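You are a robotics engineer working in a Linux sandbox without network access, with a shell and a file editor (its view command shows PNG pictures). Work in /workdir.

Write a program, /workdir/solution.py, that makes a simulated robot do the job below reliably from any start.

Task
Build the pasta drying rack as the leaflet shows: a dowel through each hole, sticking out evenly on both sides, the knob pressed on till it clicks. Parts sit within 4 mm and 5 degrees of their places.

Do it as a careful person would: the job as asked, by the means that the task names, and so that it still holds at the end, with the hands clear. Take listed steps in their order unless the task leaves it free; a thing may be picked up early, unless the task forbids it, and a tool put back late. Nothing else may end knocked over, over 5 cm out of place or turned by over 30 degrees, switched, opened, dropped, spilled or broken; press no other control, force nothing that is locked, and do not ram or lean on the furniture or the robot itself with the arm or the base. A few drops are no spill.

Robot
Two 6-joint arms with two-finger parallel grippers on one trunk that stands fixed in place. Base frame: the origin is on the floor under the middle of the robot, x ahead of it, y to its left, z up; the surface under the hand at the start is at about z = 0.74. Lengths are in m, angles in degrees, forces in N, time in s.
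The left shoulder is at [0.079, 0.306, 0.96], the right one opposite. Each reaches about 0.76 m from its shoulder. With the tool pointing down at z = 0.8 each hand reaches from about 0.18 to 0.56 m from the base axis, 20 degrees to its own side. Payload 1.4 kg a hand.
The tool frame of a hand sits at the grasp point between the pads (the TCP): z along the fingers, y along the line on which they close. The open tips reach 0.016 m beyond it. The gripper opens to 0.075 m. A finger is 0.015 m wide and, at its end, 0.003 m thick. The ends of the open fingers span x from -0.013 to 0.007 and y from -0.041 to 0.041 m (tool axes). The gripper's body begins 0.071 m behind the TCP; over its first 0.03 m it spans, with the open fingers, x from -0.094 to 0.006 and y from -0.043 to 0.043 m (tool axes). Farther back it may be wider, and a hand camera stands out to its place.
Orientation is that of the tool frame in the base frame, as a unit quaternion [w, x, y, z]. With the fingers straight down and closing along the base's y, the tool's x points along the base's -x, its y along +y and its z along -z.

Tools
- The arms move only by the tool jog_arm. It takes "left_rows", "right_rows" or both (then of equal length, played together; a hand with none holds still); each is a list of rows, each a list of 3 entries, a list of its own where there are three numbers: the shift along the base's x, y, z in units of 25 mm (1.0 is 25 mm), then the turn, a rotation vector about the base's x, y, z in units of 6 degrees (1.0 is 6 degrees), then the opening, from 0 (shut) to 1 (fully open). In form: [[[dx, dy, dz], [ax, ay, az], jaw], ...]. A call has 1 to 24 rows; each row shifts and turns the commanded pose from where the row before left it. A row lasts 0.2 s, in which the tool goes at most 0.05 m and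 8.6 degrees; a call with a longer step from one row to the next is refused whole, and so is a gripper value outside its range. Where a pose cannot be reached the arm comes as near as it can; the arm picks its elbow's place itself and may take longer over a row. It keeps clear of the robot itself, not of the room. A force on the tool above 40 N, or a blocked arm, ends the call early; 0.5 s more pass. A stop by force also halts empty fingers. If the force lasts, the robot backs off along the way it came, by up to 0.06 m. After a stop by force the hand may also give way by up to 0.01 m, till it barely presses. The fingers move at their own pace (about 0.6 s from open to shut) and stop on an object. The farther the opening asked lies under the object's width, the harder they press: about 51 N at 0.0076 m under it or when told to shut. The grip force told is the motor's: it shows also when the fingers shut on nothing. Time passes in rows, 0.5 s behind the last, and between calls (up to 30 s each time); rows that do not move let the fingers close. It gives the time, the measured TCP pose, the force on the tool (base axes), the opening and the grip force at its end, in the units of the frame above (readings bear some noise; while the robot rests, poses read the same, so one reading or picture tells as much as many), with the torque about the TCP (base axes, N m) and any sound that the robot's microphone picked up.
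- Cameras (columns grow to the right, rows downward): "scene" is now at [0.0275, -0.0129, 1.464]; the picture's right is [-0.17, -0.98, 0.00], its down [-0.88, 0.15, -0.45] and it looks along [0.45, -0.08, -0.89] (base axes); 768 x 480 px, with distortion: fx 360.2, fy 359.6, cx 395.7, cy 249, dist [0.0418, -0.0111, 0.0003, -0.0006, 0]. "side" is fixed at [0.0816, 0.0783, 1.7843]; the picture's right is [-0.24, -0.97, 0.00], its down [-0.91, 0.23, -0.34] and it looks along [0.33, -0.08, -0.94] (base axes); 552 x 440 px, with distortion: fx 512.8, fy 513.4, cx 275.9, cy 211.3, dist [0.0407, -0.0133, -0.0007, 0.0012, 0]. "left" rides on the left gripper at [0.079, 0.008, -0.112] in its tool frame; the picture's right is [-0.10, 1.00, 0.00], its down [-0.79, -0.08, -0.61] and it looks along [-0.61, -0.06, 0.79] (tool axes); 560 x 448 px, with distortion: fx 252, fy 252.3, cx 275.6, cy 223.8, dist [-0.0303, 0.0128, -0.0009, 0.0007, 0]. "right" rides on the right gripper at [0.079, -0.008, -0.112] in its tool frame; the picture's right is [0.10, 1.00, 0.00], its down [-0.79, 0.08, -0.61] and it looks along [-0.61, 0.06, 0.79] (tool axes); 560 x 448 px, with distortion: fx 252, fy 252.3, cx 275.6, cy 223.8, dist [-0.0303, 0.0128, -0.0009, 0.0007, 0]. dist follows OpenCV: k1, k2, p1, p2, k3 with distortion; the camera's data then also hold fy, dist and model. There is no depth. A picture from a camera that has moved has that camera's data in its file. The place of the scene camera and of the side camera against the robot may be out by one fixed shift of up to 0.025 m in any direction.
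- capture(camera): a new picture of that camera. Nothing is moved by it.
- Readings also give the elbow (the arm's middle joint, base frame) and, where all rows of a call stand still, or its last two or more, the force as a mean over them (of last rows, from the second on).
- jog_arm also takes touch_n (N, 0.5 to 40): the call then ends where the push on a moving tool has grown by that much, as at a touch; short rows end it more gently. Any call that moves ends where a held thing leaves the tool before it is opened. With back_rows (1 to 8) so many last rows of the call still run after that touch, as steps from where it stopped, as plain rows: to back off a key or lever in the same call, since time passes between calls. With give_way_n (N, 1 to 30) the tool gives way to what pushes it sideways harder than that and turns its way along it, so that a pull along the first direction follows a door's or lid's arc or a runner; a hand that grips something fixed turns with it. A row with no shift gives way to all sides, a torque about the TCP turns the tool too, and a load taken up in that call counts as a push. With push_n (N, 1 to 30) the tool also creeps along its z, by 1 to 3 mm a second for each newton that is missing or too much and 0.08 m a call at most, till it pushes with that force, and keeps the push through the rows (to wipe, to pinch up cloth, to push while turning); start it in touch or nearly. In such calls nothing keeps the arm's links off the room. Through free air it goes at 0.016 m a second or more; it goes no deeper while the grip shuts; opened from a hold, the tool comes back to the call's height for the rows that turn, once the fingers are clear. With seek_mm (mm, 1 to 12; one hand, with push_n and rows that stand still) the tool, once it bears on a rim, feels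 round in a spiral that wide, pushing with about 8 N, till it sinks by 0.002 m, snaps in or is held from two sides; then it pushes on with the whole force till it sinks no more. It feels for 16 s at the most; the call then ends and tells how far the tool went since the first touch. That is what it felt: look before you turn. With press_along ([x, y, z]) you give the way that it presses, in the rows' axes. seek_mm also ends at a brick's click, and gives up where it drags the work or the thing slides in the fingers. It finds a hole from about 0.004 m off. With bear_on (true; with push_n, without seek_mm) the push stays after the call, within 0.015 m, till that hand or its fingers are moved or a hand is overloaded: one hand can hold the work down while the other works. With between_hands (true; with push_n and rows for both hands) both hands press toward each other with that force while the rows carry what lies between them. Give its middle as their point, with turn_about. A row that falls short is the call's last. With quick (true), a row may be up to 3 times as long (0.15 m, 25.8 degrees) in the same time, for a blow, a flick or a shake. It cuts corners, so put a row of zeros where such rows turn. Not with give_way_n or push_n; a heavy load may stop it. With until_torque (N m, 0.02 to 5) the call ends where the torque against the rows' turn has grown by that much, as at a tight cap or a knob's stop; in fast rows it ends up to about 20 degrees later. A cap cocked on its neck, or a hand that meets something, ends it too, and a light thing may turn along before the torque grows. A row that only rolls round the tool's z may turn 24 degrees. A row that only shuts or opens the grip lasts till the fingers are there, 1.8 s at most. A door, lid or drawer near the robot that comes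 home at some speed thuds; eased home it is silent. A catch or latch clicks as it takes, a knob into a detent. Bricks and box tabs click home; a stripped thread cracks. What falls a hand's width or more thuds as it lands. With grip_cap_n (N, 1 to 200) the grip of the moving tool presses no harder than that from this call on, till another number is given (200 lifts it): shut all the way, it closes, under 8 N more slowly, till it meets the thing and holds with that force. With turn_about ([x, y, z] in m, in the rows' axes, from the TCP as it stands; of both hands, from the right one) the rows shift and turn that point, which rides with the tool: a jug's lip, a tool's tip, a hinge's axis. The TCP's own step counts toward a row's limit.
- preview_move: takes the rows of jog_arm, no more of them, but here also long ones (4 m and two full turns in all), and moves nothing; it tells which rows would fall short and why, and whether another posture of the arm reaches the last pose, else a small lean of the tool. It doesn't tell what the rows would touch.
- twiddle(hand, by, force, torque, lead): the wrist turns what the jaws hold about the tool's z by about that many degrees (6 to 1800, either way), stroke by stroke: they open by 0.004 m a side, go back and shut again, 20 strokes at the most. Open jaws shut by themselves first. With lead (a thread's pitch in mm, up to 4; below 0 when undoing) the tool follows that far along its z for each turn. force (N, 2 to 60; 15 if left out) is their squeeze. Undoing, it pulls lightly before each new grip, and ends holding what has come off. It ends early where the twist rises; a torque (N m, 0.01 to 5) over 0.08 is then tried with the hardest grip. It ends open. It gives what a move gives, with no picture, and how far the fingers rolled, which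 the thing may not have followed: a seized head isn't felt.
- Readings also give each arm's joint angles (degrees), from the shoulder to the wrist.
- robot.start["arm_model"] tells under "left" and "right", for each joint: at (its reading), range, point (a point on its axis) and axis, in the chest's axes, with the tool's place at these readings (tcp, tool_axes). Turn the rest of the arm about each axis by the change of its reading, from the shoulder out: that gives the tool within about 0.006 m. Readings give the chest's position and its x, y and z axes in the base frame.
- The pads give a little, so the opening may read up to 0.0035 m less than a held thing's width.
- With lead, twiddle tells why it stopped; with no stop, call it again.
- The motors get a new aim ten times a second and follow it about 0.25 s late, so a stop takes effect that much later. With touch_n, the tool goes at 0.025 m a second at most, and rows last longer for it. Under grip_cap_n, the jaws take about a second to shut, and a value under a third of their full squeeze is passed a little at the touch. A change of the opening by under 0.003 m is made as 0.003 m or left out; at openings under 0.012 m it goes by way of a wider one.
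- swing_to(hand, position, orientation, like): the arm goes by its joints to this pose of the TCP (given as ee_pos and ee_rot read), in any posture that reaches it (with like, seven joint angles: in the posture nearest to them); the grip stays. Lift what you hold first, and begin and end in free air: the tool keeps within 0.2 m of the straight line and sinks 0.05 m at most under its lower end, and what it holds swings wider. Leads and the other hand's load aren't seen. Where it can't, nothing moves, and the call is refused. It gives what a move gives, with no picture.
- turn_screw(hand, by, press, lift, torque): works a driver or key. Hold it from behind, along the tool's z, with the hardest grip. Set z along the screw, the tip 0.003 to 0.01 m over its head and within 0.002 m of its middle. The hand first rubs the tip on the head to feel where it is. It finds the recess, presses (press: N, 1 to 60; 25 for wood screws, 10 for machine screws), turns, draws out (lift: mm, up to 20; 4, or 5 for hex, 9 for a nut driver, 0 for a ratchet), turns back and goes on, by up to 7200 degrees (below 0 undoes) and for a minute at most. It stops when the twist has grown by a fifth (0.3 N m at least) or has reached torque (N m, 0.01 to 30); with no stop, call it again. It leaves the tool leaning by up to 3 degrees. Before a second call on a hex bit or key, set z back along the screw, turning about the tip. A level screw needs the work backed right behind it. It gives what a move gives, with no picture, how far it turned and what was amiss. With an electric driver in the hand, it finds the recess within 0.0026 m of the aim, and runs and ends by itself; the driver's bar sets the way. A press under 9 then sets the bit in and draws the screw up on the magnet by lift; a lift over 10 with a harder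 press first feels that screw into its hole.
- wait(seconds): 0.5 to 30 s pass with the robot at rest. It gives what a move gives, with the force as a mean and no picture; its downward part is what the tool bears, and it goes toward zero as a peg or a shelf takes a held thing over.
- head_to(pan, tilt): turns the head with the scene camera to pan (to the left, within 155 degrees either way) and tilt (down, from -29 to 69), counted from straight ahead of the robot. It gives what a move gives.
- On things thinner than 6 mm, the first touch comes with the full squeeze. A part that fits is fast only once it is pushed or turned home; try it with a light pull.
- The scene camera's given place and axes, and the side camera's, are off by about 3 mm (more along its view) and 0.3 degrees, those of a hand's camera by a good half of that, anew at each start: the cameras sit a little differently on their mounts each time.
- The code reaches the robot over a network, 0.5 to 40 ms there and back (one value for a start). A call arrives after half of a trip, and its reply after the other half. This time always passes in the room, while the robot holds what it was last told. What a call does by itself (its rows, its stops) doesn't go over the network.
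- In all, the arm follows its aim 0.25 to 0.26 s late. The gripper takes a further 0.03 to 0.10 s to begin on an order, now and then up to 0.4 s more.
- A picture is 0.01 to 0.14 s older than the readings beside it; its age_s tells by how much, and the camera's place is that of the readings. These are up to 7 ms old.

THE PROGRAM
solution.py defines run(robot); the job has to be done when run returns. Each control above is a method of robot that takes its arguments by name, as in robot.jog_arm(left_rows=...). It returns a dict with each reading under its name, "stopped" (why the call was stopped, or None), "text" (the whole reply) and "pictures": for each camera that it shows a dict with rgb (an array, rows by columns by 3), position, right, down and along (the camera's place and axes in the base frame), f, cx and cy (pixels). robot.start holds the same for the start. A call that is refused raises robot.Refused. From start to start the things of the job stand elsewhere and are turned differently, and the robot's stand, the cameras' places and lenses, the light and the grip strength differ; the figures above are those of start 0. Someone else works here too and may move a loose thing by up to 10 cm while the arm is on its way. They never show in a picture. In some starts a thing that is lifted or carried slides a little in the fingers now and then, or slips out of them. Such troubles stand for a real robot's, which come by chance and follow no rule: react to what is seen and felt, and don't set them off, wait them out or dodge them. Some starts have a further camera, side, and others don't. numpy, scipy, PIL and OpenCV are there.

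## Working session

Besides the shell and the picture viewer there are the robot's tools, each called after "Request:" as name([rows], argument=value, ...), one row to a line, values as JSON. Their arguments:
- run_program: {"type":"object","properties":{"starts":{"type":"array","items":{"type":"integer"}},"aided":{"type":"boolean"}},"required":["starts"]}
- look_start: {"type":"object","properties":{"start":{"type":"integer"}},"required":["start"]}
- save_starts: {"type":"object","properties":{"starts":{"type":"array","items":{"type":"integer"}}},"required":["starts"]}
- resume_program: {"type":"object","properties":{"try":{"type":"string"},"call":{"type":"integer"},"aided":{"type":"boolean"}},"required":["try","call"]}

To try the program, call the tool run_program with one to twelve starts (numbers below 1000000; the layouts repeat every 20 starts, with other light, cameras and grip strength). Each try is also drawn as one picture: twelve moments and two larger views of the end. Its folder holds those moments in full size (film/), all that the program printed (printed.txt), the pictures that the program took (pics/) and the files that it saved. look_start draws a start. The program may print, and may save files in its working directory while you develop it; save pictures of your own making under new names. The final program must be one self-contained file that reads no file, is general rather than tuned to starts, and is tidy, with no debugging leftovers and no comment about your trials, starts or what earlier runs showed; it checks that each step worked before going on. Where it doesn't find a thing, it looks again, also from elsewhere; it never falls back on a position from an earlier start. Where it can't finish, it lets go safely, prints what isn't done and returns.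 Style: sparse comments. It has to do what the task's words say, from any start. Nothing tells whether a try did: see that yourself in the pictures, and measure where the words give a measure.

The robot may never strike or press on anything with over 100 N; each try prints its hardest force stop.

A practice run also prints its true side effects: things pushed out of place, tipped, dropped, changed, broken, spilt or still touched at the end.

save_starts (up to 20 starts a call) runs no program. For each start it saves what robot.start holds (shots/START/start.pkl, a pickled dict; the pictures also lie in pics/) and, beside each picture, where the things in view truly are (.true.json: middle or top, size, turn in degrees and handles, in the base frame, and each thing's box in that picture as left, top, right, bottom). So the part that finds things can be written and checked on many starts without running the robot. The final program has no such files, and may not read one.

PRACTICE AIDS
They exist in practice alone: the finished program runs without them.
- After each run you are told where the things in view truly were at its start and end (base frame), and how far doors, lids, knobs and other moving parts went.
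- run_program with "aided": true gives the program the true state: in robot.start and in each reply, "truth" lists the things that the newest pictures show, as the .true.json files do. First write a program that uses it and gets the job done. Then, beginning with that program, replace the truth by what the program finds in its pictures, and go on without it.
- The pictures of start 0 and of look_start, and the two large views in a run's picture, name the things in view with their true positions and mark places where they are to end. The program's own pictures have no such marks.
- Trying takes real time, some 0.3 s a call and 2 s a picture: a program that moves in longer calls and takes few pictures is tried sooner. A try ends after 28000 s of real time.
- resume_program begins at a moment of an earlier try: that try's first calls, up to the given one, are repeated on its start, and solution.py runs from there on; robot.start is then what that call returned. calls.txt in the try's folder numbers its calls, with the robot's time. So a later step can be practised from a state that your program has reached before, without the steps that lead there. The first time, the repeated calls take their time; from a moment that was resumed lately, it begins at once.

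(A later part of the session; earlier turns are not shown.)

```bash
cd /workdir; cat src/d_arm.py
```

```text
# ---------------------------------------------------------------- arms

OPENING = 0.075
PARKED = rad([-50, -10, 115, 60, 90, 0])
LEVERS = np.array([0.45, 0.45, 0.4, 0.25, 0.2, 0.15])
STIFFNESS = np.array([330, 330, 450, 13, 13, 13])
FINGER = np.array([[-0.003, 0.002, 0.006, 0.009], [-0.006, 0.002, -0.008, 0.012], [-0.014, 0.004, -0.026, 0.017],
                   [-0.012, 0.010, -0.048, 0.018], [-0.04, 0.008, -0.05, 0.018], [-0.012, 0.014, -0.068, 0.02],
                   [-0.046, 0.014, -0.068, 0.02], [-0.078, 0.012, -0.068, 0.02]])
FINGERTIPS = [0, 1, len(FINGER), len(FINGER) + 1]
PALM = np.array([[x, y, -0.082, 0.022] for x in (-0.015, -0.073) for y in (-0.033, 0, 0.033)]
                + [[-0.044, 0, z, 0.034] for z in (-0.11, -0.145, -0.185)])
STALK = np.array([[x, 0, -0.125, 0.011] for x in (0.0, 0.02, 0.04, 0.06)] + [[0.085, 0, -0.12, 0.022]])
LINKS = [(4, 4, 0, 0.042), (3, 3, 0, 0.045), (2, 2, 0, 0.065), (1, 2, 0.7, 0.05),
         (2, 3, 0.25, 0.048), (2, 3, 0.5, 0.048), (2, 3, 0.75, 0.048)]


class Trouble(Exception):
    pass


class Slipped(Trouble):
    pass


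def travel(a, b):
    return norm((a - b) * LEVERS, axis=-1)


def hand_beads(width):
    finger = FINGER + [0, width / 2, 0, 0]
    return np.vstack([finger, finger * [1, -1, 1, 1], PALM])


def carried(T, beads):
    P = apply(T, beads[:, :3])
    return np.concatenate([P, np.broadcast_to(beads[:, 3:], P.shape[:-1] + (1,))], -1)


def headroom(beads):
    """Height above whatever may lie on the table."""
    return (beads[..., 2] - beads[..., 3]).min(-1) - TABLE - 0.03


class Obstacles:
    """The solids of some bodies, and spheres."""

    def __init__(self, bodies, beads=()):
        solids = [(b.world, *s) for b in bodies for s in b.shape.solids]
        back = inv([T @ shift((lo + hi) / 2) for T, lo, hi, _ in solids]).astype(np.float32)
        self.R, self.p = back[:, :3, :3].transpose(2, 1, 0).reshape(3, -1), back[:, :3, 3].T
        self.half = np.array([(hi - lo) / 2 for _, lo, hi, _ in solids], np.float32).T
        self.radius, self.beads = np.array([s[3] for s in solids], np.float32), np.array(beads, np.float32)

    def distance(self, beads):
        P = beads[..., :3].reshape(-1, 3).astype(np.float32)
        d = abs((P @ self.R).reshape(len(P), *self.p.shape) + self.p) - self.half
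        out = np.maximum(d, 0)
        d = (np.sqrt((out * out).sum(1)) + np.minimum(d.max(1), 0) - self.radius).min(1)
        if len(self.beads):
            c = self.beads[:, :3]
            apart = np.sqrt(np.maximum((P * P).sum(1)[:, None] - 2 * P @ c.T + (c * c).sum(1), 0))
            d = np.minimum(d, (apart - self.beads[:, 3]).min(1) - 0.012)
        return (d.reshape(beads.shape[:-1]) - beads[..., 3]).min(-1)


class Arm:
    def __init__(self, rig, side, reply):
        self.rig, self.side, belief = rig, side, rig.belief
        self.chain = Chain(reply['arm_model'][side], reply['chest position'])
        self.flange = belief.forget(Flange(self.chain), np.diag(rad([0.9, 0.9, 0.9, 2.0, 2.0, 2.0]) ** 2))
        self.hand = belief.forget(Body(np.eye(4), self.flange), spread(0.9, 0.2))
        self.told = None
        self.read(reply)
        self.mount = inv(self.told) @ camera_pose(reply['pictures'][side])
        self.eye = belief.forget(Body(self.mount.copy(), self.hand), spread(1.5, 0.2))
        self.aim, self.jaw, self.balks = self.told, self.width / OPENING, []

    def read(self, reply):
        w, *v = reply[self.side + '_ee_rot']
        self.width = reply[self.side + '_width']
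        self.update(pose(Rotation.from_quat([*v, w]).as_matrix(), reply[self.side + '_ee_pos']))

    def update(self, told):
        """Play and sag are learnt from pictures, but hold only near where they were seen."""
        if self.told is not None:
            d = gap(told, self.told)
            way = norm(d[:3]) + 0.2 * norm(d[3:])
            keep = np.exp(-way / 0.12) * (1 - 0.05 * ramp(way, 0.0005, 0.002))
            self.hand.T = nudge(np.eye(4), keep * gap(self.hand.T, np.eye(4)))
            self.rig.belief.fade(self.hand, keep, (1 - keep ** 2) * spread(0.9, 0.2))
        self.told = told
        self.flange.q = self.chain.inverse(told)
        self.flange.step(0.0)

    @property
    def T(self):
        return self.hand.world

    @property
    def q(self):
        return self.flange.q

    @property
    def other(self):
        return self.rig.arms[self is self.rig.arms[0]]

    @property
    def load(self):
        return next((b for b in self.rig.parts if b.parent is self.hand), None)

    def joints(self, T):
        """The joint readings at which the hand truly has this pose."""
        return self.chain.inverse(T @ inv(self.hand.T)) - self.flange.offsets

    def error(self, T):
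        return gap(self.chain.forward(self.joints(T))[0], self.told)

    def beads(self, q, width=None, loaded=True):
        """Spheres that fill the arm and what it holds."""
        T, P, _ = self.chain.forward(q + self.flange.offsets)
        own = [hand_beads(self.width if width is None else width), STALK]
        own += [carried(inv(self.T) @ b.world, b.shape.beads) for b in self.rig.things if loaded and b.rides_on(self.hand)]
        links = [np.insert(P[..., a, :] * (1 - s) + P[..., b, :] * s, 3, r, -1) for a, b, s, r in LINKS]
        return np.concatenate([carried(T @ self.hand.T, np.vstack(own)), np.stack(links, -2)], -2)

    def obstacles(self, skip=(), beads=()):
        return Obstacles([b for b in self.rig.standing + self.rig.fixtures if b not in skip and not b.rides_on(self.hand)], beads)

    def comfort(self, T, obstacles, width, loaded=False):
        """Degrees or millimetres to spare at the worst pose of each sequence; the fingertips may go close."""
        Q = self.joints(T)
        spare = self.chain.margin(Q).min(-1) - 4
        for q in self.balks:
            spare = np.minimum(spare, 1 + 250 * travel(Q, q).min(-1))
        good = spare > 0
        if good.any():
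            beads = self.beads(Q[good], width, loaded)
            beads[..., FINGERTIPS, 3] -= 0.008
            spare[good] = np.minimum(spare[good], 1000 * obstacles.distance(beads).min(-1))
        return 30 * np.tanh(spare / 30)

    def rows(self, aims):
        steps = gap(np.array(aims), np.array([self.aim, *aims[:-1]]))
        return {self.side + '_rows': [[(d[:3] / 0.025).tolist(), (deg(d[3:]) / 6).tolist(), min(self.jaw, 1.0)] for d in steps]}

    def reaches(self, aims):
        with suppress(self.rig.robot.Refused):
            return 'fall short' not in self.rig.robot.preview_move(**self.rows(aims[::-(len(aims) // 24 + 1)][::-1]))['text']

    def play(self, aims, rest=2, jaw=None):
        """Send the arm through these commanded poses, one row each."""
        self.jaw = self.jaw if jaw is None else jaw / OPENING
        aims = list(aims) + [[self.aim, *aims][-1]] * rest
        for k in range(0, len(aims), 24):
            reply = self.rig.call('jog_arm', **self.rows(aims[k:k + 24]))
            stopped = reply['stopped'] or 'out of reach' in reply['text'] and 'out of reach'
            self.aim = self.told if stopped else aims[k:k + 24][-1]
            self.rig.feel()
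            if stopped:
                self.balks.append(self.q)
                raise Trouble(f'the {self.side} arm was stopped: {stopped}')

    def shift(self, d, pace=0.02, rest=2):
        d = np.r_[d, np.zeros(6 - len(d))]
        n = int(max(norm(d[:3]) / pace, norm(d[3:]) / min(6 * pace, rad(7)))) + 1
        self.play([nudge(self.aim, d * k / n) for k in range(1, n + 1)], rest)

    def line(self, T, pace=0.012):
        self.shift(self.error(T), pace)

    def settle(self, T, within=0.0012):
        self.line(T)
        for _ in range(3):
            d = self.error(T)
            if norm(d[:3]) > 0.009:
                raise Trouble(f'something is in the way of the {self.side} hand')
            if norm(d[:3]) > within or norm(d[3:]) > 6 * within:
                self.shift(d, rest=1)

    def grip(self, width):
        try:
            self.play([], jaw=width)
        except Slipped:
            raise
        except Trouble:
            self.play([])

    def bear(self, force, steady):
        """Add to the force on what the hand holds, by bending the soft joints, and keep it over the steady pose."""
        q = self.chain.inverse(self.aim) + force @ self.chain.jacobian(self.q)[:3] / STIFFNESS
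        drift = gap(steady, self.told) * [1, 1, 0, 1, 1, 1]
        self.shift(gap(self.chain.forward(q)[0], self.aim) + 0.6 * drift, 0.004, 1)

    def route(self, goal, clearance):
        """Joint-space waypoints to the goal that keep clear of everything, or None."""
        obstacles, ends = self.obstacles(beads=self.other.beads(self.other.q, loaded=False)), np.array([self.q, goal])

        def room(Q):
            beads = self.beads(Q)
            return np.stack([obstacles.distance(beads), headroom(beads)], -1)

        def clear(Q):
            need = np.minimum(clearance, (at_ends - 0.002 + 0.12 * travel(Q[:, None], ends)[..., None]).min(1))
            return (room(Q) >= need).all(1)

        def free(a, b):
            return clear(np.linspace(a, b, int(travel(a, b) / 0.012) + 2)).all()

        at_ends = room(ends)
        if at_ends[1, 0] < min(at_ends[0, 0], -0.01) or self.chain.margin(goal) < 1:
            return None
        if free(*ends):
            return [goal]
        rng, first, last = self.rig.rng, [], []
        for scatter in (0.25, 0.5):
            T = self.chain.forward(ends)[0][rng.integers(2, size=300)]
            away = rng.normal(size=(300, 3)) * 0.15 * scatter + 0.05 * Z - T[:, :3, 2] * rng.uniform(0, 0.12, (300, 1))
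            vias = ends[0] + rng.uniform(size=(500, 1)) * (goal - ends[0]) + rng.normal(size=(500, 6)) * scatter
            vias = np.vstack([self.chain.inverse(shift(away) @ T), vias + rad([0, -15, -5, 0, 0, 0])])
            vias = vias[self.chain.margin(vias) > 4]
            vias = vias[clear(vias)]
            vias = vias[np.argsort(travel(vias[:, None], ends).sum(1))]
            for via in np.vstack([vias[:80], vias[80::4]]):
                a, b = free(ends[0], via), free(via, goal)
                if a and b:
                    return [via, goal]
                pairs = [(via, q) for q in last if a] + [(p, via) for p in first if b]
                for p, q in sorted(pairs, key=lambda pair: travel(*pair))[:6]:
                    if free(p, q):
                        return [p, q, goal]
                first, last = first + [via] * int(a), last + [via] * int(b)
        return None

    def trace(self, path):
        aims, start = [], self.chain.inverse(self.aim)
        for end in path:
            n, excess = 0, 2
            while excess > 1:
                n = max(n + 1, int(n * excess))
                leg = self.chain.forward(np.linspace(start, end, n + 1))[0]
                steps = gap(leg[1:], leg[:-1])
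                excess = max(norm(steps[:, :3], axis=1).max() / 0.035, norm(steps[:, 3:], axis=1).max() / rad(8))
            aims, start = aims + list(leg[1:]) + [leg[-1]], end
        return aims

    def go(self, goal, jaw=None):
        """Move through free air to a pose or to joint angles."""
        goal = self.joints(goal) if goal.ndim == 2 else goal
        for clearance in (0.022, 0.04, 0.011):
            path = self.route(goal, clearance)
            if path and self.reaches(aims := self.trace(path)):
                return self.play(aims, 2, jaw)
        self.balks.append(goal)
        raise Trouble(f'there is no free way for the {self.side} arm')

    def park(self):
        if self.load is None and travel(self.q, PARKED) > 0.03:
            self.go(PARKED)

    def back_off(self):
        """Get clear of what is near, by the straight move that leaves most room."""
        ways = unit(np.array([Z, X + 0.6 * Z, -self.T[:3, 2], Z - self.T[:3, 2]]))
        moves = ways[:, None] * np.array([0.04, 0.02])[:, None]
        T = shift(moves.reshape(-1, 1, 3) * [[0.5], [1]]) @ self.T
        obstacles = self.obstacles(beads=self.other.beads(self.other.q, loaded=False))
        ease = self.comfort(T.reshape(-1, 1, 4, 4), obstacles, self.width, True).reshape(-1, 2).sum(1)
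        self.shift(moves.reshape(-1, 3)[np.argmax(ease + 3 * np.repeat(ways[:, 2], 2))])

    def viewpoints(self, points, near, far, sweep=(), count=9000):
        """Free postures in which this hand's camera sees all the points, and the camera's places in them."""
        rng, points = self.rig.rng, np.atleast_2d(points)
        toward = unit(rng.normal(size=(count, 3)) * [1, 1, 0.7] + 0.5 * unit(points[0] - self.chain.base) - 0.7 * Z)
        side = unit(np.cross(Z, toward))
        R = np.stack([np.cross(side, toward), side, toward], -1) @ turn(Z, rng.normal(size=count) * 70)
        R = R @ turn(Y, rng.uniform(6, 50, count)) @ turn(X, rng.uniform(-25, 25, count))
        eyes = points.mean(0) - toward * rng.uniform(near, far, (count, 1))
        T = pose(R, eyes - R @ self.eye.T[:3, 3])
        Q, C = self.joints(T), apply(inv(T @ self.eye.T), points)
        keep = (self.chain.margin(Q) > 8) & (abs(C[..., :2]) < C[..., 2:] * [0.95, 0.78]).all((1, 2))
        Q, T, eyes, other = Q[keep], T[keep], eyes[keep], self.other.beads(self.other.q, loaded=False)
        keep = (sight(self.eye.T[:3, 3], apply(inv(T), points), hand_beads(OPENING)) > 0.003).all(1)
        keep &= (sight(eyes, points, other) > 0).all(1)
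        Q, eyes = Q[keep], eyes[keep]
        beads = self.beads(Q, OPENING)
        keep = (self.obstacles(beads=np.vstack([other, *sweep])).distance(beads) > 0.025) & (headroom(beads) > 0.01)
        if keep.sum() < 25 and count < 30000:
            return self.viewpoints(points, near, 1.1 * far, sweep, 4 * count)
        return Q[keep], eyes[keep]

    def visit(self, Q, score):
        """Go to the best of these postures that can be got to."""
        for k in np.argsort(-score)[:6]:
            try:
                self.go(Q[k], OPENING)
                return k
            except Slipped:
                raise
            except Trouble:
                continue
        raise Trouble(f'the {self.side} camera has no place to look from')
```

```bash
cd /workdir; cat src/e_rig.py; cat dev/hook.py; cat dev/mk.sh
```

```text
# ---------------------------------------------------------------- the robot and what it knows of the table

Handling = namedtuple('Handling', 'name grasps turns opening width way tip depth')


def grasps_from_above(places, tilts, depth, yaws=(0,)):
    return np.array([shift(place) @ spin(Z, yaw) @ spin(Y, -tilt) @ pose(DOWN) @ shift([0.003, 0, -depth])
                     for place in places for yaw in yaws for tilt in tilts])


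POST_GRASPS = grasps_from_above(np.outer([0.098, 0.118, 0.146, 0.166], X), range(-25, 6, 5), 0.002)
HANDLING = {
    FOOT: Handling('foot', grasps_from_above([[0, (FOOT_HALF[1] + MORTISE_HALF[1]) / 2, 0.023]], range(-20, 21, 10), 0.009, (0, 180)),
                   spin(Z, [0, 180]), 0.067, FOOT_HALF[1] - MORTISE_HALF[1], -Z, np.zeros(3), 0.0),
    POST: Handling('post', np.concatenate([spin(Z, roll) @ pose(LYING.T) @ POST_GRASPS for roll in (0, 90, 180, 270)]),
                   spin(Z, [0]), 0.055, 2 * POST_HALF, -Z, np.zeros(3), TENON),
    DOWEL: Handling('dowel', grasps_from_above([-0.112 * X], range(-40, 41, 10), 0.004, (0, 180)),
                    spin(Z, [0, 180]), 0.03, 2 * DOWEL_RADIUS, X, DOWEL_HALF * X, DOWEL_HALF + POST_HALF),
    KNOB: Handling('knob', grasps_from_above([0 * X], (0, 10, 20, 25, 30, 35, 40, 45), 0.005),
                   spin(Z, np.arange(0, 360, 15)), 0.055, 2 * KNOB_RADIUS, -Z, -KNOB_RADIUS * Z, PIN)}


def fixture(lo, hi, T=np.eye(4)):
    shape = Shape()
    shape.solids = [(np.array(lo, float), np.array(hi, float), 0.0)]
    return Body(T, shape=shape)


def doubtful(found, least=0.45):
    return [b for b, (hits, in_sight) in found.items() if in_sight >= 10 and hits < (least - 0.2 * (b.shape is KNOB)) * in_sight]


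class Rig:
    def __init__(self, robot):
        self.robot, self.belief, self.rng = robot, Belief(), np.random.default_rng(0)
        self.parts = [self.belief.forget(Body(np.eye(4), None, shape), spread(0, 0))
                      for shape in [FOOT, POST, KNOB] + [DOWEL] * len(HOLES)]
        self.foot, self.post, self.knob, *self.dowels = self.parts
        self.missing, self.untouched, self.holes = list(self.parts), set(self.parts), [None] * len(HOLES)
        self.fixtures = [fixture([-1, -2, 0], [2, 2, TABLE]), fixture([-0.3, -0.43, 0.795], [0.158, 0.43, 0.862]),
                         fixture([-0.05, -0.04, 0.8], [0.05, 0.04, 1.5])]
        self.gains = {name: white_balance(pic) for name, pic in robot.start['pictures'].items()}
        self.arms = [Arm(self, side, robot.start) for side in ('left', 'right')]
        self.scene_eye, self.sounds = None, []

    @property
    def things(self):
        """The parts whose places are known."""
        return [b for b in self.parts if not any(b is m or b.rides_on(m) for m in self.missing)]

    @property
    def rack(self):
        return [b for b in self.parts if b.rides_on(self.foot)]

    @property
    def standing(self):
        """What the arms must avoid: a rack that has shifted still stands near its old place."""
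        return self.things + ([self.foot] + self.rack if self.rack and self.foot in self.missing else [])

    def lose(self, body):
        if body not in self.missing:
            self.missing.append(body)
        self.untouched.discard(body)
        self.holes = [None if dowel is body else dowel for dowel in self.holes]
        body.T, body.parent = body.world, None

    def call(self, name, **arguments):
        try:
            reply = getattr(self.robot, name)(**arguments)
        except self.robot.Refused as refusal:
            raise Trouble(f'{name} was refused: {refusal}')
        for arm in self.arms:
            arm.read(reply)
        self.sounds.append(str(reply.get('heard', '')))
        return reply

    def feel(self):
        for arm in self.arms:
            body = arm.load
            if body and arm.width < 0.6 * HANDLING[body.shape].width:
                self.lose(body)
                raise Slipped(f'the {HANDLING[body.shape].name} slipped out of the {arm.side} hand')

    def picture(self, arm=None):
        name = arm.side if arm else 'scene'
        pic = self.robot.capture(camera=name)['pictures'][name]
        if arm:
            arm.update(camera_pose(pic) @ inv(arm.mount))
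        elif self.scene_eye is None:
            self.scene_eye = self.belief.forget(Body(camera_pose(pic)), spread(12, 0.35))
        beads = [carried(a.T, hand_beads(a.width)) if a is arm else a.beads(a.q, loaded=False) for a in self.arms]
        return View(pic, arm.eye if arm else self.scene_eye, np.vstack(beads), self.gains[name])

    def slacken(self, body, mm, degrees):
        """Allow for a held body having slid in the fingers."""
        B = np.eye(6)
        B[:3, 3:] = -skew(body.T[:3, 3])
        self.belief.loosen(body, B @ spread(mm, degrees) @ B.T)

    def jostle(self, much=1):
        """Allow for the rack having been touched."""
        self.belief.loosen(self.foot, much ** 2 * spread([1.2, 1.2, 0.05], [0.1, 0.1, 0.5]))
        if self.post.parent is self.foot:
            self.belief.loosen(self.post, spread(0.1, [0.8, 0.8, 0.4]))

    def unsettle(self, body, much=1):
        """Allow for a body having shifted in the ways that are open to it."""
        if body.parent is None:
            self.belief.loosen(body, much ** 2 * spread([2, 2, 0.1], [0.05, 0.05, 1]))
        elif body.parent is self.foot:
            self.jostle(1.5 * much)
        elif body.parent is self.post:
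            self.belief.loosen(body, spread([1.5 * much, 0.3, 0.3], [0, 0.8, 0.8], body.T[:3, :3]))
        else:
            self.slacken(body, much * np.array([2, 0.5, 2]), much * np.array([0.5, 1.5, 0.7]))

    def observe(self, views, bodies):
        """Learn from the views; gives the bodies that aren't where they were believed to be."""
        belief, bodies = self.belief, [b for b in bodies if b in self.things]
        prior, found = belief.save(), belief.fit(views, bodies, self.things)
        for much, least in ((1, 0.75), (4, 0.45)):
            weak, first = doubtful(found, least), belief.save()
            if weak:
                belief.restore(prior)
                for body in weak:
                    self.unsettle(body, much)
                wider, again = belief.save(), belief.fit(views, bodies, self.things)
                if sum(again[b][0] - found[b][0] * (1.08 if b in weak else 1) for b in bodies) > 3:
                    prior, found = wider, again
                else:
                    belief.restore(first)
        astray = doubtful(found)
        long = [b for b in bodies if b.shape.spine and b not in astray and b.parent is not self.foot]
        slid = {b: apply(b.T, d * b.shape.spine[0]) for b in long if (d := overshoot(views, b, self.things))}
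        if astray or slid:
            belief.restore(prior)
            for body, origin in slid.items():
                axis = body.shape.spine[0]
                body.T = body.T @ shift(axis * (apply(inv(body.T), origin) @ axis))
                belief.loosen(body, spread(3 * axis, 0, body.T[:3, :3]))
            belief.fit(views, [b for b in bodies if b not in astray], self.things)
        return astray

    def choose(self, views, body, ways):
        """Try each way in which the body may lie and keep the best, if the views bear it out."""
        best, kept, bodies = -np.inf, None, [body] + [b for b in self.parts if b.rides_on(body)]
        for T in ways:
            with self.belief.supposing():
                body.T = T
                found = self.belief.fit(views, bodies, self.things)
                hits, in_sight = sum(found.values())
                if hits >= 4 and body not in doubtful(found) and 2 * hits - in_sight > best + 1:
                    best, kept = 2 * hits - in_sight, self.belief.save()
        if kept:
            self.belief.restore(kept)
        return kept is not None

    def find(self, view):
        for shape in HANDLING:
            wanted = [b for b in self.missing if b.shape is shape]
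            if shape is FOOT and self.rack:
                tries, doubt = [shift(NEARBY) @ self.foot.T], spread([14, 14, 0.3], [0.1, 0.1, 7])
            else:
                tries, doubt = guesses(view, shape, len(wanted) + 3, self.things), spread([6, 6, 0.6], [0.1, 0.1, 2])
            for ways in tries if wanted else []:
                body, saved = wanted[0], self.belief.save()
                body.T = ways[0]
                self.belief.forget(body, doubt if body in self.untouched or shape is FOOT else spread([7, 7, 6], 2))
                self.belief.tie(body, view.eye)
                self.missing.remove(body)
                if self.choose([view], body, ways):
                    wanted.remove(body)
                else:
                    self.missing.append(body)
                    self.belief.restore(saved)
                if not wanted:
                    break

    def look_around(self):
        """Views of the table: first from the head, then from the hands."""
        for arm in self.arms:
            arm.park()
        yield self.picture()
        for y in (0.05, -0.1, 0.25, -0.3, 0.0, -0.2):
            arm, spot = self.arms[y < 0], np.array([self.rng.uniform(0.3, 0.45), y, TABLE])
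            if arm.load is None:
                Q, eyes = arm.viewpoints(spot, 0.36, 0.45)
                arm.visit(Q, unit(eyes - spot)[:, 2])
                yield self.picture(arm)
                arm.park()

    def survey(self):
        """Check the parts that lie or stand on the table, and find those that are missing."""
        for view in self.look_around():
            loose = [b for b in self.things if b.parent is None]
            for body in loose:
                self.unsettle(body)
            for body in self.observe([view], loose):
                self.lose(body)
            self.find(view)
            if not self.missing:
                return
        raise Trouble('not found: ' + ', '.join(HANDLING[b.shape].name for b in self.missing))

    def calibrate(self):
        """Learn each arm's joint offsets from unlike views of the parts."""
        for arm in self.arms:
            arm.other.park()
            seen = []
            for _ in range(4):
                large = [b for b in (self.foot, self.post) if b in self.things]
                if len(large) < 2:
                    raise Trouble('a part was moved')
                Q, eyes = arm.viewpoints([self.foot.place, apply(self.post.world, 0.14 * Z)], 0.27, 0.36)
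                room = np.minimum(arm.obstacles().distance(arm.beads(Q)), headroom(arm.beads(Q)))
                novelty = np.min([norm(Q - q, axis=1) for q in seen] or [Q[:, 0] * 0], 0)
                seen.append(Q[arm.visit(Q, np.minimum(novelty, 1.3) + unit(eyes - self.foot.place)[:, 2]
                                        + np.minimum(room, 0.06) * 30)])
                view = self.picture(arm)
                for body in self.observe([view], large + [self.knob] if len(seen) == 1 else self.things):
                    if body in large:
                        self.lose(body)

    def furnish(self):
        """Fence off the leaflet, the dowel rests and whatever stands beside the parts."""
        for arm in self.arms:
            arm.park()
        view = self.picture()
        self.observe([view], self.things)
        P = np.vstack([carried(b.world, b.shape.beads) for b in self.things])
        self.area = P[:, :2].min(0), P[:, :2].max(0)
        (_, right), (far, left) = self.area
        score, T = find_leaflet(view)
        if score < 0.15 or T[0, 3] < far:
            T = shift([far + 0.015, 0, TABLE])
        self.fixtures += [fixture([0, -0.5, -0.1], [0.1, 0.9, 0.31], T @ spin(Y, LEAFLET_LEAN)),
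                          fixture([0, left + 0.085, 0], [1, 1, 0.83]), fixture([0, -1, 0], [1, right - 0.085, 0.83])]
        self.rests = [fixture([-0.017, -0.02, -0.02], [0.017, 0.02, -0.003], d.world @ shift(end * X))
                      for d in self.dowels for end in (-0.083, 0.083)]


# ---- dev hook
import pickle, glob, time, traceback
np.set_printoptions(precision=2, suppress=True, linewidth=170)
class G: fits = 0; rec = []; over = True; track = False; known = []; aided = True; trace = False; n = 0; step = 0; t = 0; truth = []; calls = 0; skip = 0; stop = 999; save = True; verbose = True
def d6(d): return np.r_[d[:3] * 1e3, deg(d[3:])].round(1)
def overlay(v, scale=1.5):
    im = cv2.resize(np.clip(v.rgb, 0, 255).astype(np.uint8), None, fx=scale, fy=scale, interpolation=cv2.INTER_CUBIC)
    for b, o in v.found.items():
        uv = v.project(apply(b.world, o.points))
        for u, h, c in zip(uv, o.hit, o.covered):
            x, y = np.round((u + .5) * scale - .5).astype(int); im[max(y, 0):y + 2, max(x, 0):x + 2] = (0, 255, 0) if h else (0, 120, 255) if c else (255, 0, 255)
    return im
def support(views, body):
    outlines = [v.found[body] for v in views if body in getattr(v, 'found', {})]
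    return sum(o.weight @ o.hit for o in outlines), sum(o.weight @ ~o.covered for o in outlines)
_measure, _fit = Outline.measure, Belief.fit
def _m(self, reach): _measure(self, reach); self.view.found[self.body] = self
def _f(self, views, *a, **k):
    for v in views: v.found = {}
    G.fits += 1
    return _fit(self, views, *a, **k)
Outline.measure, Belief.fit = _m, _f
def nm(rig, b): return HANDLING[b.shape].name[0] + (str(rig.dowels.index(b)) if b in rig.dowels else '')
def log(*a): print('%6.1f' % G.t, *a, flush=True)
STD = ('stops so far', 'time', 'left_', 'right_', 'chest', 'head pan', 'left joints allow', 'right joints allow')
def wrap_method(cls, name):
    def deco(f):
        old = getattr(cls, name)
        setattr(cls, name, lambda self, *a, **k: f(old, self, *a, **k))
    return deco
@wrap_method(Rig, 'call')
def _(old, self, name, **kw):
    r = old(self, name, **kw); G.t = r['time']; G.calls += 1; G.last = r
    odd = [l for l in r['text'].split('\n') if l and not l.startswith(STD)]
    if odd or r['stopped']: log('   !!', [l[:150] for l in odd] or r['stopped'])
    for side in ('left', 'right'):
        if norm(r[side + '_wrist_force']) > 27 and side + '_rows' in kw: log('   force', side, r[side + '_wrist_force'], [f.name for f in traceback.extract_stack() if f.name not in ('_', 'play', 'shift', 'line')][-3:])
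    if G.track and name == 'jog_arm':
        G.calls += 1; c = self.robot.capture(camera='scene'); track(self, c.get('truth', []), ' '.join(f.name for f in traceback.extract_stack() if f.name not in ('_', '<lambda>', 'logged', '<module>'))[-60:])
    return r
@wrap_method(Arm, 'reaches')
def _(old, self, aims):
    G.calls += 1; r = old(self, aims)
    if not r: log('   preview says no', self.side)
    return r
@wrap_method(Rig, 'picture')
def _(old, self, arm=None):
    cap = self.robot.capture
    class R:
        def capture(s, **k):
            r = cap(**k); G.truth = r.get('truth', []); return r
    robot, self.robot = self.robot, R()
    try: v = old(self, arm)
    finally: self.robot = robot
    track(self, G.truth, f'pic {G.n}')
    if G.trace: log('     ', G.n, true_state(G.truth))
    G.calls += 1; v.call = G.calls; v.gain = self.gains[arm.side if arm else 'scene']; v.n = G.n; G.n += 1; v.name = arm.side if arm else 'scene'; v.truth = G.truth
    return v
def track(rig, truth, where):
    for o in truth:
        c = np.array(o['centre']) * 1e3
        if c[2] > 775 and o['name'] != 'leaflet' or not any(w in o['name'] for w in ('rack foot', 'rack post', 'dowel', 'knob', 'leaflet')) or c[1] > 550: continue
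        same = [k for k in G.known if k[0] == o['name']]
        k = min(same, key=lambda k: norm(k[1] - c)) if same else None
        many = o['name'] in ('long dowel', 'short peppermint stick') or o['name'] == 'dowel rest' and (k is None or norm(k[1] - c) > 250)
        if k is None or many and norm(k[1] - c) > 3:
            G.known.append([o['name'], c, o['yaw']])
            if G.t > G.t0 + 15 and k is not None: log('   TRUTH new', o['name'], c, o['yaw'], '@', where)
        elif norm(k[1] - c) > 3 or abs((k[2] - o['yaw'] + 90) % 180 - 90) > 2.5 and 'knob' not in o['name']:
            log('   TRUTH moved', o['name'], k[1], k[2], '->', c, o['yaw'], '@', where); k[1:] = c, o['yaw']
def dump(v):
    if G.save: cv2.imwrite(f'o{v.n:03d}_{v.name}.jpg', overlay(v)[..., ::-1])
@wrap_method(Rig, 'observe')
def _(old, self, views, bodies):
    before = {b: b.world for b in bodies}; held = {b: b.T for b in bodies if b.parent in [a.hand for a in self.arms]}
    G.fits = 0; r = old(self, views, bodies); fits = G.fits
    if fits > 1 and any(b in self.things for b in bodies):
        with self.belief.supposing(): self.belief.fit(views, [b for b in bodies if b in self.things], self.things, (1.5,))
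    for v in views: dump(v)
    errors(self, views, [b for b in bodies if b not in r])
    who = {a.hand: a.side for a in self.arms}; who.update({self.foot: 'f', self.post: 'p', None: None})
    G.rec.append(dict(t=G.t, step=G.step, views=[(v.call, v.name, v.n, v.eye.world, v.beads.astype(np.float32), v.gain, v.truth) for v in views],
                      things={nm(self, b): (b.world, who[b.parent]) for b in self.things}, hands={a.side: a.T for a in self.arms},
                      bodies=[nm(self, b) for b in bodies if b not in r], where=[f.name for f in traceback.extract_stack() if f.name != '_'][-3:]))
    for b, T in held.items():
        d = gap(inv(T), inv(b.T)); d = gap(b.T @ inv(T), np.eye(4))
        if norm(d[:3]) > .0035 or norm(d[3:]) > rad(2.2): log('   inhand', *[v.n for v in views], nm(self, b), d6(d))
    big = any(norm(gap(b.world, before[b])[:3]) > 0.004 for b in bodies if b is self.foot or b.rides_on(self.foot))
    if G.verbose or r or big and G.step > 6:
        log('  see', f'x{fits}', ' '.join(f'{v.n}{v.name[0]}' for v in views), ' '.join('%s %.0f/%.0f' % (nm(self, b), *support(views, b)) for b in bodies if support(views, b)[1] > 0),
            '| moved', d6(gap(bodies[0].world, before[bodies[0]])) if bodies else '', 'ASTRAY ' + ' '.join(nm(self, b) for b in r) if r else '')
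    return r
@wrap_method(Rig, 'find')
def _(old, self, view):
    old(self, view); self.belief.save()
    with self.belief.supposing(): self.belief.fit([view], self.things, self.things) if self.things else 0; dump(view)
    log('  find', view.n, 'missing', [nm(self, b) for b in self.missing])
@wrap_method(Job, 'pick')
def _(old, self, plan):
    g = np.argmin(abs(HANDLING[plan.body.shape].grasps - plan.grasp).sum((1, 2)))
    log(' pick', nm(self, plan.body), plan.arm.side, 'grasp', g, 'comfort %.0f' % plan.comfort, plan.body.place * 1e3)
    old(self, plan); log(' held width %.4f' % plan.arm.width)
@wrap_method(Job, 'put_down')
def _(old, self, arm, place):
    b = arm.load; log(' put', nm(self, b), place[:3, 3] * 1e3); old(self, arm, place); log(' put off', d6(gap(b.world, place)))
@wrap_method(Job, 'enter')
def _(old, self, plan, host, sights):
    log(' enter', nm(self, plan.body), plan.arm.side, 'comfort %.0f' % plan.comfort, 'way', (host.world @ plan.seat)[:3, :3] @ HANDLING[plan.body.shape].way)
    r = old(self, plan, host, sights); log(' entered', d6(gap(plan.body.world, host.world @ plan.seat))); return r
@wrap_method(Job, 'steer')
def _(old, self, arm, k, w, short, dip):
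    x = self.holes[k].world[:3, 0]
    if short < norm(self.offset(k)) - 1e-6: G.slide.append('%.0f(%.1f/%.1f)' % (1e3 * norm(self.offset(k)), -deg(x[2] * np.sign(x @ w)), deg(self.post.world[:3, 2] @ w)))
    elif dip > DIP: G.slide.append('JAM')
    return old(self, arm, k, w, short, dip)
@wrap_method(Job, 'slide')
def _(old, self, arm, k):
    G.slide = []; f = self.foot.world
    try: old(self, arm, k)
    finally: log(' slide', *G.slide, 'foot', d6(gap(self.foot.world, f))[[0, 1, 5]])
@wrap_method(Job, 'regrip')
def _(old, self, k):
    log(' REGRIP', self.offset(k) * 1e3); return old(self, k)
_overshoot = overshoot
def overshoot(views, body, others):
    d = _overshoot(views, body, others)
    if d: log('   slid', *[v.n for v in views], HANDLING[body.shape].name, '%.0f' % (d * 1e3))
    return d if G.over or body.parent is None and abs(d) > 0.007 else 0
def errors(rig, views, bodies):
    truth = {(o['name'], *o['centre']): o for v in views for o in v.truth}.values(); out = []
    def err(b):
        c = apply(b.world, {FOOT: .015 * Z, POST: .141 * Z}.get(b.shape, 0 * Z))
        t = [np.array(o['centre']) for o in truth if o['name'] == {FOOT: 'rack foot', POST: 'rack post', KNOB: 'red knob', DOWEL: 'long dowel'}[b.shape]]
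        return min((c - p for p in t), key=norm) if t else None
    for b in bodies:
        if b not in rig.things or b.parent is None and len(bodies) > 3 or err(b) is None: continue
        e = err(b); ref = rig.foot if b is rig.post else rig.post
        if ref in bodies and ref is not b and b is not rig.foot and err(ref) is not None: e = e - err(ref); lim = .0032
        else: lim = .006
        if norm(e) > lim: out.append('%s %s' % (nm(rig, b), (e @ b.world[:3, :3] * 1e3).round(0)))
    if out: log('   ERR', *[v.n for v in views], *out)
def true_state(truth):
    post = [o for o in truth if o['name'] == 'rack post']
    if not post: return ''
    c = np.array(post[0]['centre']); out = []
    for o in sorted((o for o in truth if o['name'] == 'long dowel' and o['centre'][2] > .8), key=lambda o: o['centre'][2]):
        d = np.array(o['centre']) - c; a = rad(o['yaw']); w = np.array([np.cos(a), np.sin(a), 0]); w *= np.sign(w[0])
        out.append('%d:%.1f' % (round((o['centre'][2] - .832) / .024), 1e3 * d @ w))
    return 'TRUE post %s ' % (c * 1e3) + ' '.join(out)
class Pk(pickle.Pickler):
    def persistent_id(self, o):
        for n in ('FOOT', 'POST', 'DOWEL', 'KNOB'):
            if o is globals()[n]: return n
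        if isinstance(o, type) and globals().get(o.__name__) is o: return o.__name__
        if o is self.robot: return 'robot'
class Up(pickle.Unpickler):
    def persistent_load(self, n): return self.robot if n == 'robot' else globals()[n]
class Stop(Exception): pass
@wrap_method(Job, 'attempt')
def _(old, self, step, *a):
    G.step += 1
    if G.step <= G.skip: return
    def logged(*a):
        try: return step(*a)
        except Trouble as e: log('TROUBLE', str(e)[:70], '@', [f'{f.name}:{f.lineno}' for f in traceback.extract_tb(e.__traceback__) if f.name not in ('_', '<lambda>', 'logged')]); raise
    log('STEP', G.step, step.__name__, *a)
    r = old(self, logged, *a)
    if G.aided and G.step > 7: G.calls += 1; log('  ', true_state(self.robot.capture(camera='scene').get('truth', [])), '| est', *['%.1f' % (-1e3 * norm(self.offset(k)) * np.sign(self.offset(k)[0])) for k in range(8) if self.holes[k]])
    with open(f'ck{G.step}.pkl', 'wb') as f: p = Pk(f); p.robot = self.robot; p.dump((self, G.n, G.calls, G.t))
    log('checkpoint', G.step, 'call', G.calls, 'cpu %.0f' % time.process_time())
    if G.step >= G.stop: raise Stop
    return r
def run(robot):
    if G.skip:
        u = Up(open(glob.glob(f'/workdir/runs/{G.run}*/ck{G.skip}.pkl')[0], 'rb')); u.robot = robot; job, G.n, G.calls, G.t = u.load()
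    else: job = Job(robot)
    G.t0 = G.t
    try: job.build()
    except Trouble as trouble: job.give_up(trouble)
    except Stop: pass
    finally: pickle.dump(G.rec, open('rec.pkl', 'wb'))
# keep the tool's reply short: the log goes to a file
_logf = open('log.txt', 'w')
def log(*a): print('%6.1f' % G.t, *a, file=_logf, flush=True)
#!/bin/bash
# mk.sh            -> final;  mk.sh 'G.stop=5; ...' -> with dev hook
cd /workdir; cat src/[a-f]_*.py > solution.py
if [ $# -gt 0 ]; then cat dev/hook.py >> solution.py; for l in "$@"; do if [ -f "dev/$l.py" ]; then cat dev/$l.py >> solution.py; else echo "$l" >> solution.py; fi; done; fi
python -m py_compile solution.py
```

```bash
cd /workdir; sed -n 1,330p src/f_job.py
```

```text
# ---------------------------------------------------------------- the job

HOVER, STANDOFF, EVEN = 0.05, 0.02, 0.0026
DIP = 1.6  # degrees; the loose post leans away from a push and would lock on a level dowel
DOWEL_SIGHTS = [(-0.003, 0), (-0.06, 0), (-0.003, -0.03)]
SEATED = shift((FOOT_HEIGHT - TENON) * Z) @ spin(Z, [90, -90])
CAPPED = shift((POST_TOP + KNOB_RADIUS) * Z) @ spin(Z, np.arange(0, 360, 15))
FOOT_RIM = np.array([[*p[:2], z, 0] for p in FOOT.rims[0] if p[2] < 0.001 for z in (0.001, 0.017)])
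Plan = namedtuple('Plan', 'comfort arm body turn grasp seat')


def threaded(k):
    """The poses of a dowel in hole k, in the post's frame."""
    along = deg(np.arctan2(*hole_axis(k)[1::-1]))
    return np.concatenate([shift(HOLES[k] * Z) @ spin(Z, along + end) @ spin(Y, DIP) @ spin(X, np.arange(-90, 91, 15))
                           for end in (0, 180)])


def off_table(T):
    """The hand's pose, raised as far as needed to keep its fingertips off the table."""
    lowest = apply(T, [[-0.011, 0, 0.016], [0.005, 0, 0.016]])[..., 2].min(-1)
    return shift(np.multiply.outer(np.maximum(TABLE + 0.001 - lowest, 0), Z)) @ T


class Job(Rig):
    def __init__(self, robot):
        super().__init__(robot)
        self.homes, self.clicked, self.first = {}, False, self.arms[0]

    # Planning

    def pick_comfort(self, arm, body):
        """By turn of the body and grasp."""
        how = HANDLING[body.shape]
        T = body.world @ how.turns[:, None] @ how.grasps
        raised = off_table(T)
        ease = arm.comfort(shift(np.outer([0, HOVER / 2, HOVER], Z)) @ raised[:, :, None], arm.obstacles([body]), how.opening)
        return ease - 500 * (raised - T)[..., 2, 3]

    def plan(self, bodies, host, seats, arms=None):
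        """The most comfortable way to bring one of the bodies to one of the seats, which are in the host's frame."""
        how, best = HANDLING[bodies[0].shape], (-np.inf, Plan(-99, *[None] * 5))
        strokes = shift(-np.outer(np.linspace(0, how.depth + STANDOFF, 5), how.way))
        path = (host.world @ seats if host else seats)[:, None] @ strokes
        others = [b for b in self.things if b not in bodies and b not in (host, self.foot) and b.parent is not self.post]
        room = 1000 * Obstacles(others + self.fixtures[1:]).distance(carried(path[:, -1], bodies[0].shape.beads)) + 10
        held = [arm for arm in self.arms if arm.load in bodies]
        for arm in held or arms or self.arms:
            if held:
                bodies, grasps, ease = [arm.load], inv(arm.load.T)[None], np.full((1, 1, 1), 30.0)
            else:
                grasps, ease = how.grasps, np.array([self.pick_comfort(arm, b) for b in bodies])
            obstacles = arm.obstacles(bodies if len(bodies) == 1 else ())
            remote = np.array([[norm(b.place - self.foot.place)] for b in bodies])
            for g in np.flatnonzero(ease.max((0, 1)) > 0):
                T = path @ grasps[g]
                fit = np.minimum(room, arm.comfort(np.concatenate([T, T[:, :1] @ shift(-0.04 * Z)], 1), obstacles, how.opening))
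                comfort = np.minimum(fit.max(), 2 * ease[..., g])
                score = 2 * np.minimum(comfort, 15) + 0.4 * (fit.max() + ease[..., g]) - 150 * remote - 99 * (comfort < 0)
                b, t = np.unravel_index(score.argmax(), score.shape)
                if score.max() > best[0]:
                    best = score.max(), Plan(comfort[b, t], arm, bodies[b], how.turns[t], grasps[g], seats[fit.argmax()])
        return best[1]

    def spare_dowels(self):
        return [d for d in self.dowels if d in self.things and d.parent is not self.post]

    def footing(self, body, T):
        """The room round a body if it lay there; the knob can be moved aside."""
        loose = [b for b in self.things if b.parent is None and b not in (body, self.knob)]
        beads = FOOT_RIM if body is self.foot else body.shape.beads
        return Obstacles(loose + self.fixtures[1:] + self.rests).distance(carried(T, beads))

    def rehearse(self, spot, first, least):
        """The least comfort of building with the foot on that spot and the hands taking turns, this one first."""
        with self.belief.supposing():
            self.knob.T = shift(-Z)
            worst = 30 if spot is self.foot.T else self.plan([self.foot], None, spot @ spin(Z, [0, 180])).comfort
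            self.foot.T = spot
            for k in range(-1, len(HOLES)):
                if worst > least:
                    plan = (self.plan([self.post], self.foot, SEATED) if k < 0 else
                            self.plan(self.spare_dowels(), self.post, threaded(k), [first.other if k % 2 else first]))
                    worst = min(worst, plan.comfort)
                    if plan.body:
                        plan.body.parent, plan.body.T = self.post if k >= 0 else self.foot, plan.seat
        return worst

    def knob_comfort(self, spot, place):
        """How well the knob could be fetched from this place with the finished rack a little nearer than that spot."""
        with self.belief.supposing():
            self.foot.T, self.knob.T = shift(0.012 * unit((place - spot)[:3, 3] * [1, 1, 0])) @ spot, place
            self.post.parent, self.post.T = self.foot, SEATED[0]
            for k, dowel in enumerate(self.dowels):
                dowel.parent, dowel.T = self.post, threaded(k)[0]
            room = 1000 * Obstacles([Body(spot, None, FOOT)]).distance(carried(place, KNOB.beads))
            return min(room, self.plan([self.knob], self.post, CAPPED).comfort) if room > 6 else -99

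    def choose_spot(self):
        """Where the foot should stand, with room for the dowels' tails, and the hand for the first dowel."""
        (near, right), (far, left) = self.area
        spots = [self.foot.T]
        for yaw in (45, 135):
            for x in np.arange(max(near + 0.085, 0.27), far, 0.01):
                row = pose(turn(Z, yaw), [[x, y, TABLE] for y in np.arange(right, left, 0.004)])
                room = self.footing(self.foot, row)
                if room.max() > 0.009:
                    spots.append(row[np.argmax(np.minimum(room, 0.03) - 0.1 * abs(row[:, 1, 3] - (left + right) / 2))])
        best = -np.inf, self.foot.T, self.arms[0]
        for spot in spots:
            bonus = 4 * (spot is self.foot.T) + 4 * (self.knob_comfort(spot, self.knob.T) > 5) - 20 * abs(spot[0, 3] - 0.4)
            for first in self.arms:
                least, most = best[0] - bonus, 18 if spot is self.foot.T else min(18, 9 + 400 * self.footing(self.foot, spot))
                comfort = min(self.rehearse(spot, first, least), most) if least < most else least
                if comfort > least:
                    best = comfort + bonus, spot, first
        return best[1:]

    # Moving parts

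    def confirm(self, arms, bodies):
        astray = self.observe([self.picture(arm) for arm in arms], bodies)
        for body in astray:
            if body.parent is None:
                self.lose(body)
        if astray:
            raise Trouble(f'the {HANDLING[astray[0].shape].name} is not where it was')

    def inspect(self, arm, body, at):
        """Look at a body from two sides."""
        Q, eyes = arm.viewpoints(at, 0.18, 0.28)
        sides, last = unit(eyes - at), unit(arm.eye.place - at)
        for _ in range(2):
            last = sides[arm.visit(Q, np.minimum(norm(sides - last, axis=1), 1) + 0.5 * sides[:, 2] - travel(Q, arm.q))]
            self.confirm([arm], [body])

    def grasp(self, arm, body, where, away):
        """Close the hand on a body, coming in against this direction; where() gives the hand's pose."""
        how = HANDLING[body.shape]
        arm.other.park()
        if self.belief.doubt(body, None, where()[:3, 3]) > 0.004:
            self.inspect(arm, body, body.place)
        arm.go(shift(HOVER * away) @ where(), how.opening)
        if body.parent is None:
            self.unsettle(body, 1.5)
        self.confirm([arm], [body])
        arm.settle(shift(0.6 * HOVER * away) @ where(), 0.002)
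        self.confirm([arm], [body])
        try:
            arm.settle(where())
            arm.grip(0)
            if not -0.005 < arm.width - how.width < 0.003:
                raise Trouble(f'the {arm.side} hand missed the {how.name}')
        except Trouble:
            arm.grip(how.opening)
            arm.shift(HOVER * away)
            if body.parent is None:
                self.lose(body)
            raise
        self.homes.setdefault(body, body.T)
        self.untouched.discard(body)
        self.belief.attach(body, arm.hand)
        self.slacken(body, 1, 0.7)

    def pick(self, plan):
        plan.body.T = plan.body.T @ plan.turn
        self.homes.pop(plan.body, None)
        self.grasp(plan.arm, plan.body, lambda: off_table(plan.body.world @ plan.grasp), Z)
        plan.arm.shift(0.02 * Z, 0.01, 0)
        plan.arm.back_off()
        self.unsettle(plan.body)
        self.observe([self.picture(plan.arm), self.picture()], [plan.body])

    def put_down(self, arm, place):
        body, how = arm.load, HANDLING[arm.load.shape]
        arm.go(shift(HOVER * Z) @ place @ inv(body.T))
        self.unsettle(body)
        self.observe([self.picture(arm), self.picture()], [body])
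        arm.settle(shift(0.015 * Z) @ place @ inv(body.T), 0.002)
        arm.line(shift(-0.002 * Z) @ place @ inv(body.T), 0.005)
        body.parent, body.T = None, place
        self.belief.forget(body, spread([3, 3, 0.5], [0.1, 0.1, 2]))
        arm.grip(how.opening)
        arm.shift(HOVER * Z)
        self.confirm([arm], [body])

    def set_aside(self, arm):
        """Put what the hand holds back where it lay, or else on a free place near there."""
        body, home = arm.load, self.homes[arm.load]
        low = shift((TABLE + DOWEL_RADIUS - home[2, 3]) * Z * (body.shape is DOWEL)) @ home
        places = nudge(low, self.rng.normal(size=(2000, 6)) * [0.1, 0.1, 0, 0, 0, 0.6])
        places = np.concatenate([home[None], places[self.footing(body, places) > 0.012]])
        T, obstacles, width = places[:, None] @ inv(body.T), arm.obstacles(), HANDLING[body.shape].opening
        ease = np.minimum(arm.comfort(T, obstacles, width), arm.comfort(shift(HOVER * Z) @ T, obstacles, width, True))
        if ease.max() < 0:
            raise Trouble(f'there is no place to put the {HANDLING[body.shape].name} down')
        self.put_down(arm, places[np.argmax(np.minimum(ease, 10) - 20 * norm(gap(places, home)[:, :3], axis=1))])

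    def fetch(self, bodies, host, seats, rather=None):
        """Get one of the bodies into a hand so that it can reach a seat."""
        for _ in range(4):
            plan, held = self.plan(bodies, host, seats, rather and [rather]), [arm for arm in self.arms if arm.load in bodies]
            if plan.comfort < 3:
                plan = self.plan(bodies, host, seats)
            if held and plan.comfort > 0:
                return plan
            if held:
                self.set_aside(held[0])
            elif plan.comfort > 0:
                self.pick(plan)
        raise Trouble(f'the {HANDLING[bodies[0].shape].name} cannot be brought to its place')

    def release(self, arm, host):
        body = arm.load
        self.belief.attach(body, host)
        arm.grip(HANDLING[body.shape].opening)
        arm.shift(-0.04 * arm.T[:3, 2], 0.012)
        self.jostle()

    def watch(self, arm, points, way, poses):
        """Bring the other hand's camera to two places, at right angles round the way in and clear of these poses."""
        eye = arm.other
        Q, places = eye.viewpoints(points, 0.15, 0.32, arm.beads(arm.joints(poses), HANDLING[arm.load.shape].opening))
        sides = unit(places - points[0])
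        across = unit(np.cross(sides, way))
        worth = -3 * norm(places - points[0], axis=1) - 2 * (sides @ way + 0.2) ** 2
        for body in self.things:
            if body is not arm.load:
                at, ends = apply(inv(body.world), points[0]), apply(inv(body.world), places)
                worth -= 3 * body.shape.hides(at, ends, 0.004 * (body.shape is DOWEL))
                if body.shape is arm.load.shape:
                    worth -= 0.5 * body.shape.hides(at, 2 * at - ends, 0.007)
        angle = norm(np.cross(across[:, None], across), axis=2)
        k = eye.visit(Q, worth + (worth + 1.5 * angle).max(1, initial=-9) + 0.2 * sides[:, 2] - 0.1 * travel(Q, eye.q))
        yield
        eye.visit(Q, worth + 1.5 * angle[k] - 0.1 * travel(Q, eye.q))
        yield

    def enter(self, plan, host, sights):
        """Line the held body up with its seat and start it in; sights are points to keep in view, from the mouth."""
        arm, body, how = plan.arm, plan.body, HANDLING[plan.body.shape]
        cameras = [arm.other, arm] if body.shape is KNOB else [arm.other]
        bodies = [body, host] + [self.foot] * (host is self.post)

        def goal(short):
            return host.world @ plan.seat @ shift(-np.multiply.outer(how.depth + short, how.way))

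        def miss(short):
            return apply(goal(short), how.tip) - apply(body.world, how.tip)

        def mouth_as_seen():
            return apply(inv(arm.other.eye.world) @ goal(0), how.tip)

        def approach():
            """Bring the tip to the mouth; False if it touched the host on the way."""
            start = mouth_as_seen()
            for _ in range(7):
                arm.shift(miss(0.0025), 0.004)
                self.confirm(cameras, bodies)
                if norm(mouth_as_seen() - start) > 0.0025:
                    return False
                if norm(np.cross(miss(0.0025), way)) < 0.0008 and norm(miss(0.0025)) < 0.002:
                    break
            return True

        def line_up():
            poses = goal(np.linspace(-how.depth, STANDOFF, 5)) @ inv(body.T)
            poses = np.concatenate([poses, poses[:1] @ shift(-0.04 * Z)])
            self.unsettle(body)
            self.jostle()
            self.observe([self.picture(arm), self.picture()], bodies)
            self.unsettle(body, 0.7)
            for _ in self.watch(arm, apply(goal(0), how.tip) + np.array([way * a + Z * b for a, b in sights]), way, poses):
                self.confirm(cameras, bodies)
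                for _ in range(2):
                    if norm(gap(goal(0), body.world)[3:]) > rad(0.7) or norm(miss(0.01)) > 0.004:
                        arm.line(goal(0.01) @ inv(body.T))
                        self.slacken(body, 0.2, 0.15)
                        self.confirm(cameras, bodies)

        def stir_in():
            t, side = np.arange(1, 21)[:, None], unit(np.cross(way, X + Z))
            stir = np.cos(1.25 * t) * side + np.sin(1.25 * t) * np.cross(way, side)
            arm.play(shift(0.00045 * t * way + 0.0005 * np.minimum(np.minimum(t, 20 - t), 3) * stir) @ arm.aim, 0)
            arm.shift(min(0.011, how.depth / 2) * way, 0.002)
            self.jostle()
            self.slacken(body, 0.2, 0.2)
            self.confirm(cameras, bodies)
            return -miss(0) @ way > min(0.008, how.depth / 2)

        arm.other.park()
        arm.go(goal(STANDOFF) @ inv(body.T))
        for _ in range(3):
            way, start, entered = goal(0)[:3, :3] @ how.way, arm.T, False
            try:
                line_up()
                entered = approach() and stir_in()
            finally:
                if arm.load and not entered:
                    arm.shift(min(gap(start, arm.T)[:3] @ way, -0.005) * way, 0.006)
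            if entered:
                return
        raise Trouble(f'the {how.name} would not go in')

    # The steps

    def get_ready(self):
        for arm in self.arms:
            arm.park()
        self.call('head_to', pan=-5, tilt=58)
        self.call('wait', seconds=0.5)

    def move(self, body, place):
        plan = self.fetch([body], None, place @ HANDLING[body.shape].turns)
        self.put_down(plan.arm, plan.seat)

    def knob_place(self, spot):
        """A free place near the knob, if possible one from which it can be fetched when the rack stands on that spot."""
        (near, right), (far, left) = self.area
        places = shift([[x, y, TABLE + KNOB_RADIUS] for x in np.arange(max(near + 0.01, 0.19), far, 0.015)
                        for y in np.arange(right, left, 0.015)])
        room = np.minimum(self.footing(self.knob, places), Obstacles([Body(spot, None, FOOT)]).distance(carried(places, KNOB.beads)))
        places, best = places[room > 0.018], (0, None)
        for place in places[np.argsort(norm(places[:, :3, 3] - self.knob.place, axis=1))]:
            later = min(max(self.knob_comfort(spot, place), 1), 12)
            if later > best[0]:
                now = self.plan([self.knob], None, place @ HANDLING[KNOB].turns).comfort
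                best = (min(later, now), place) if min(later, now) > best[0] else best
```

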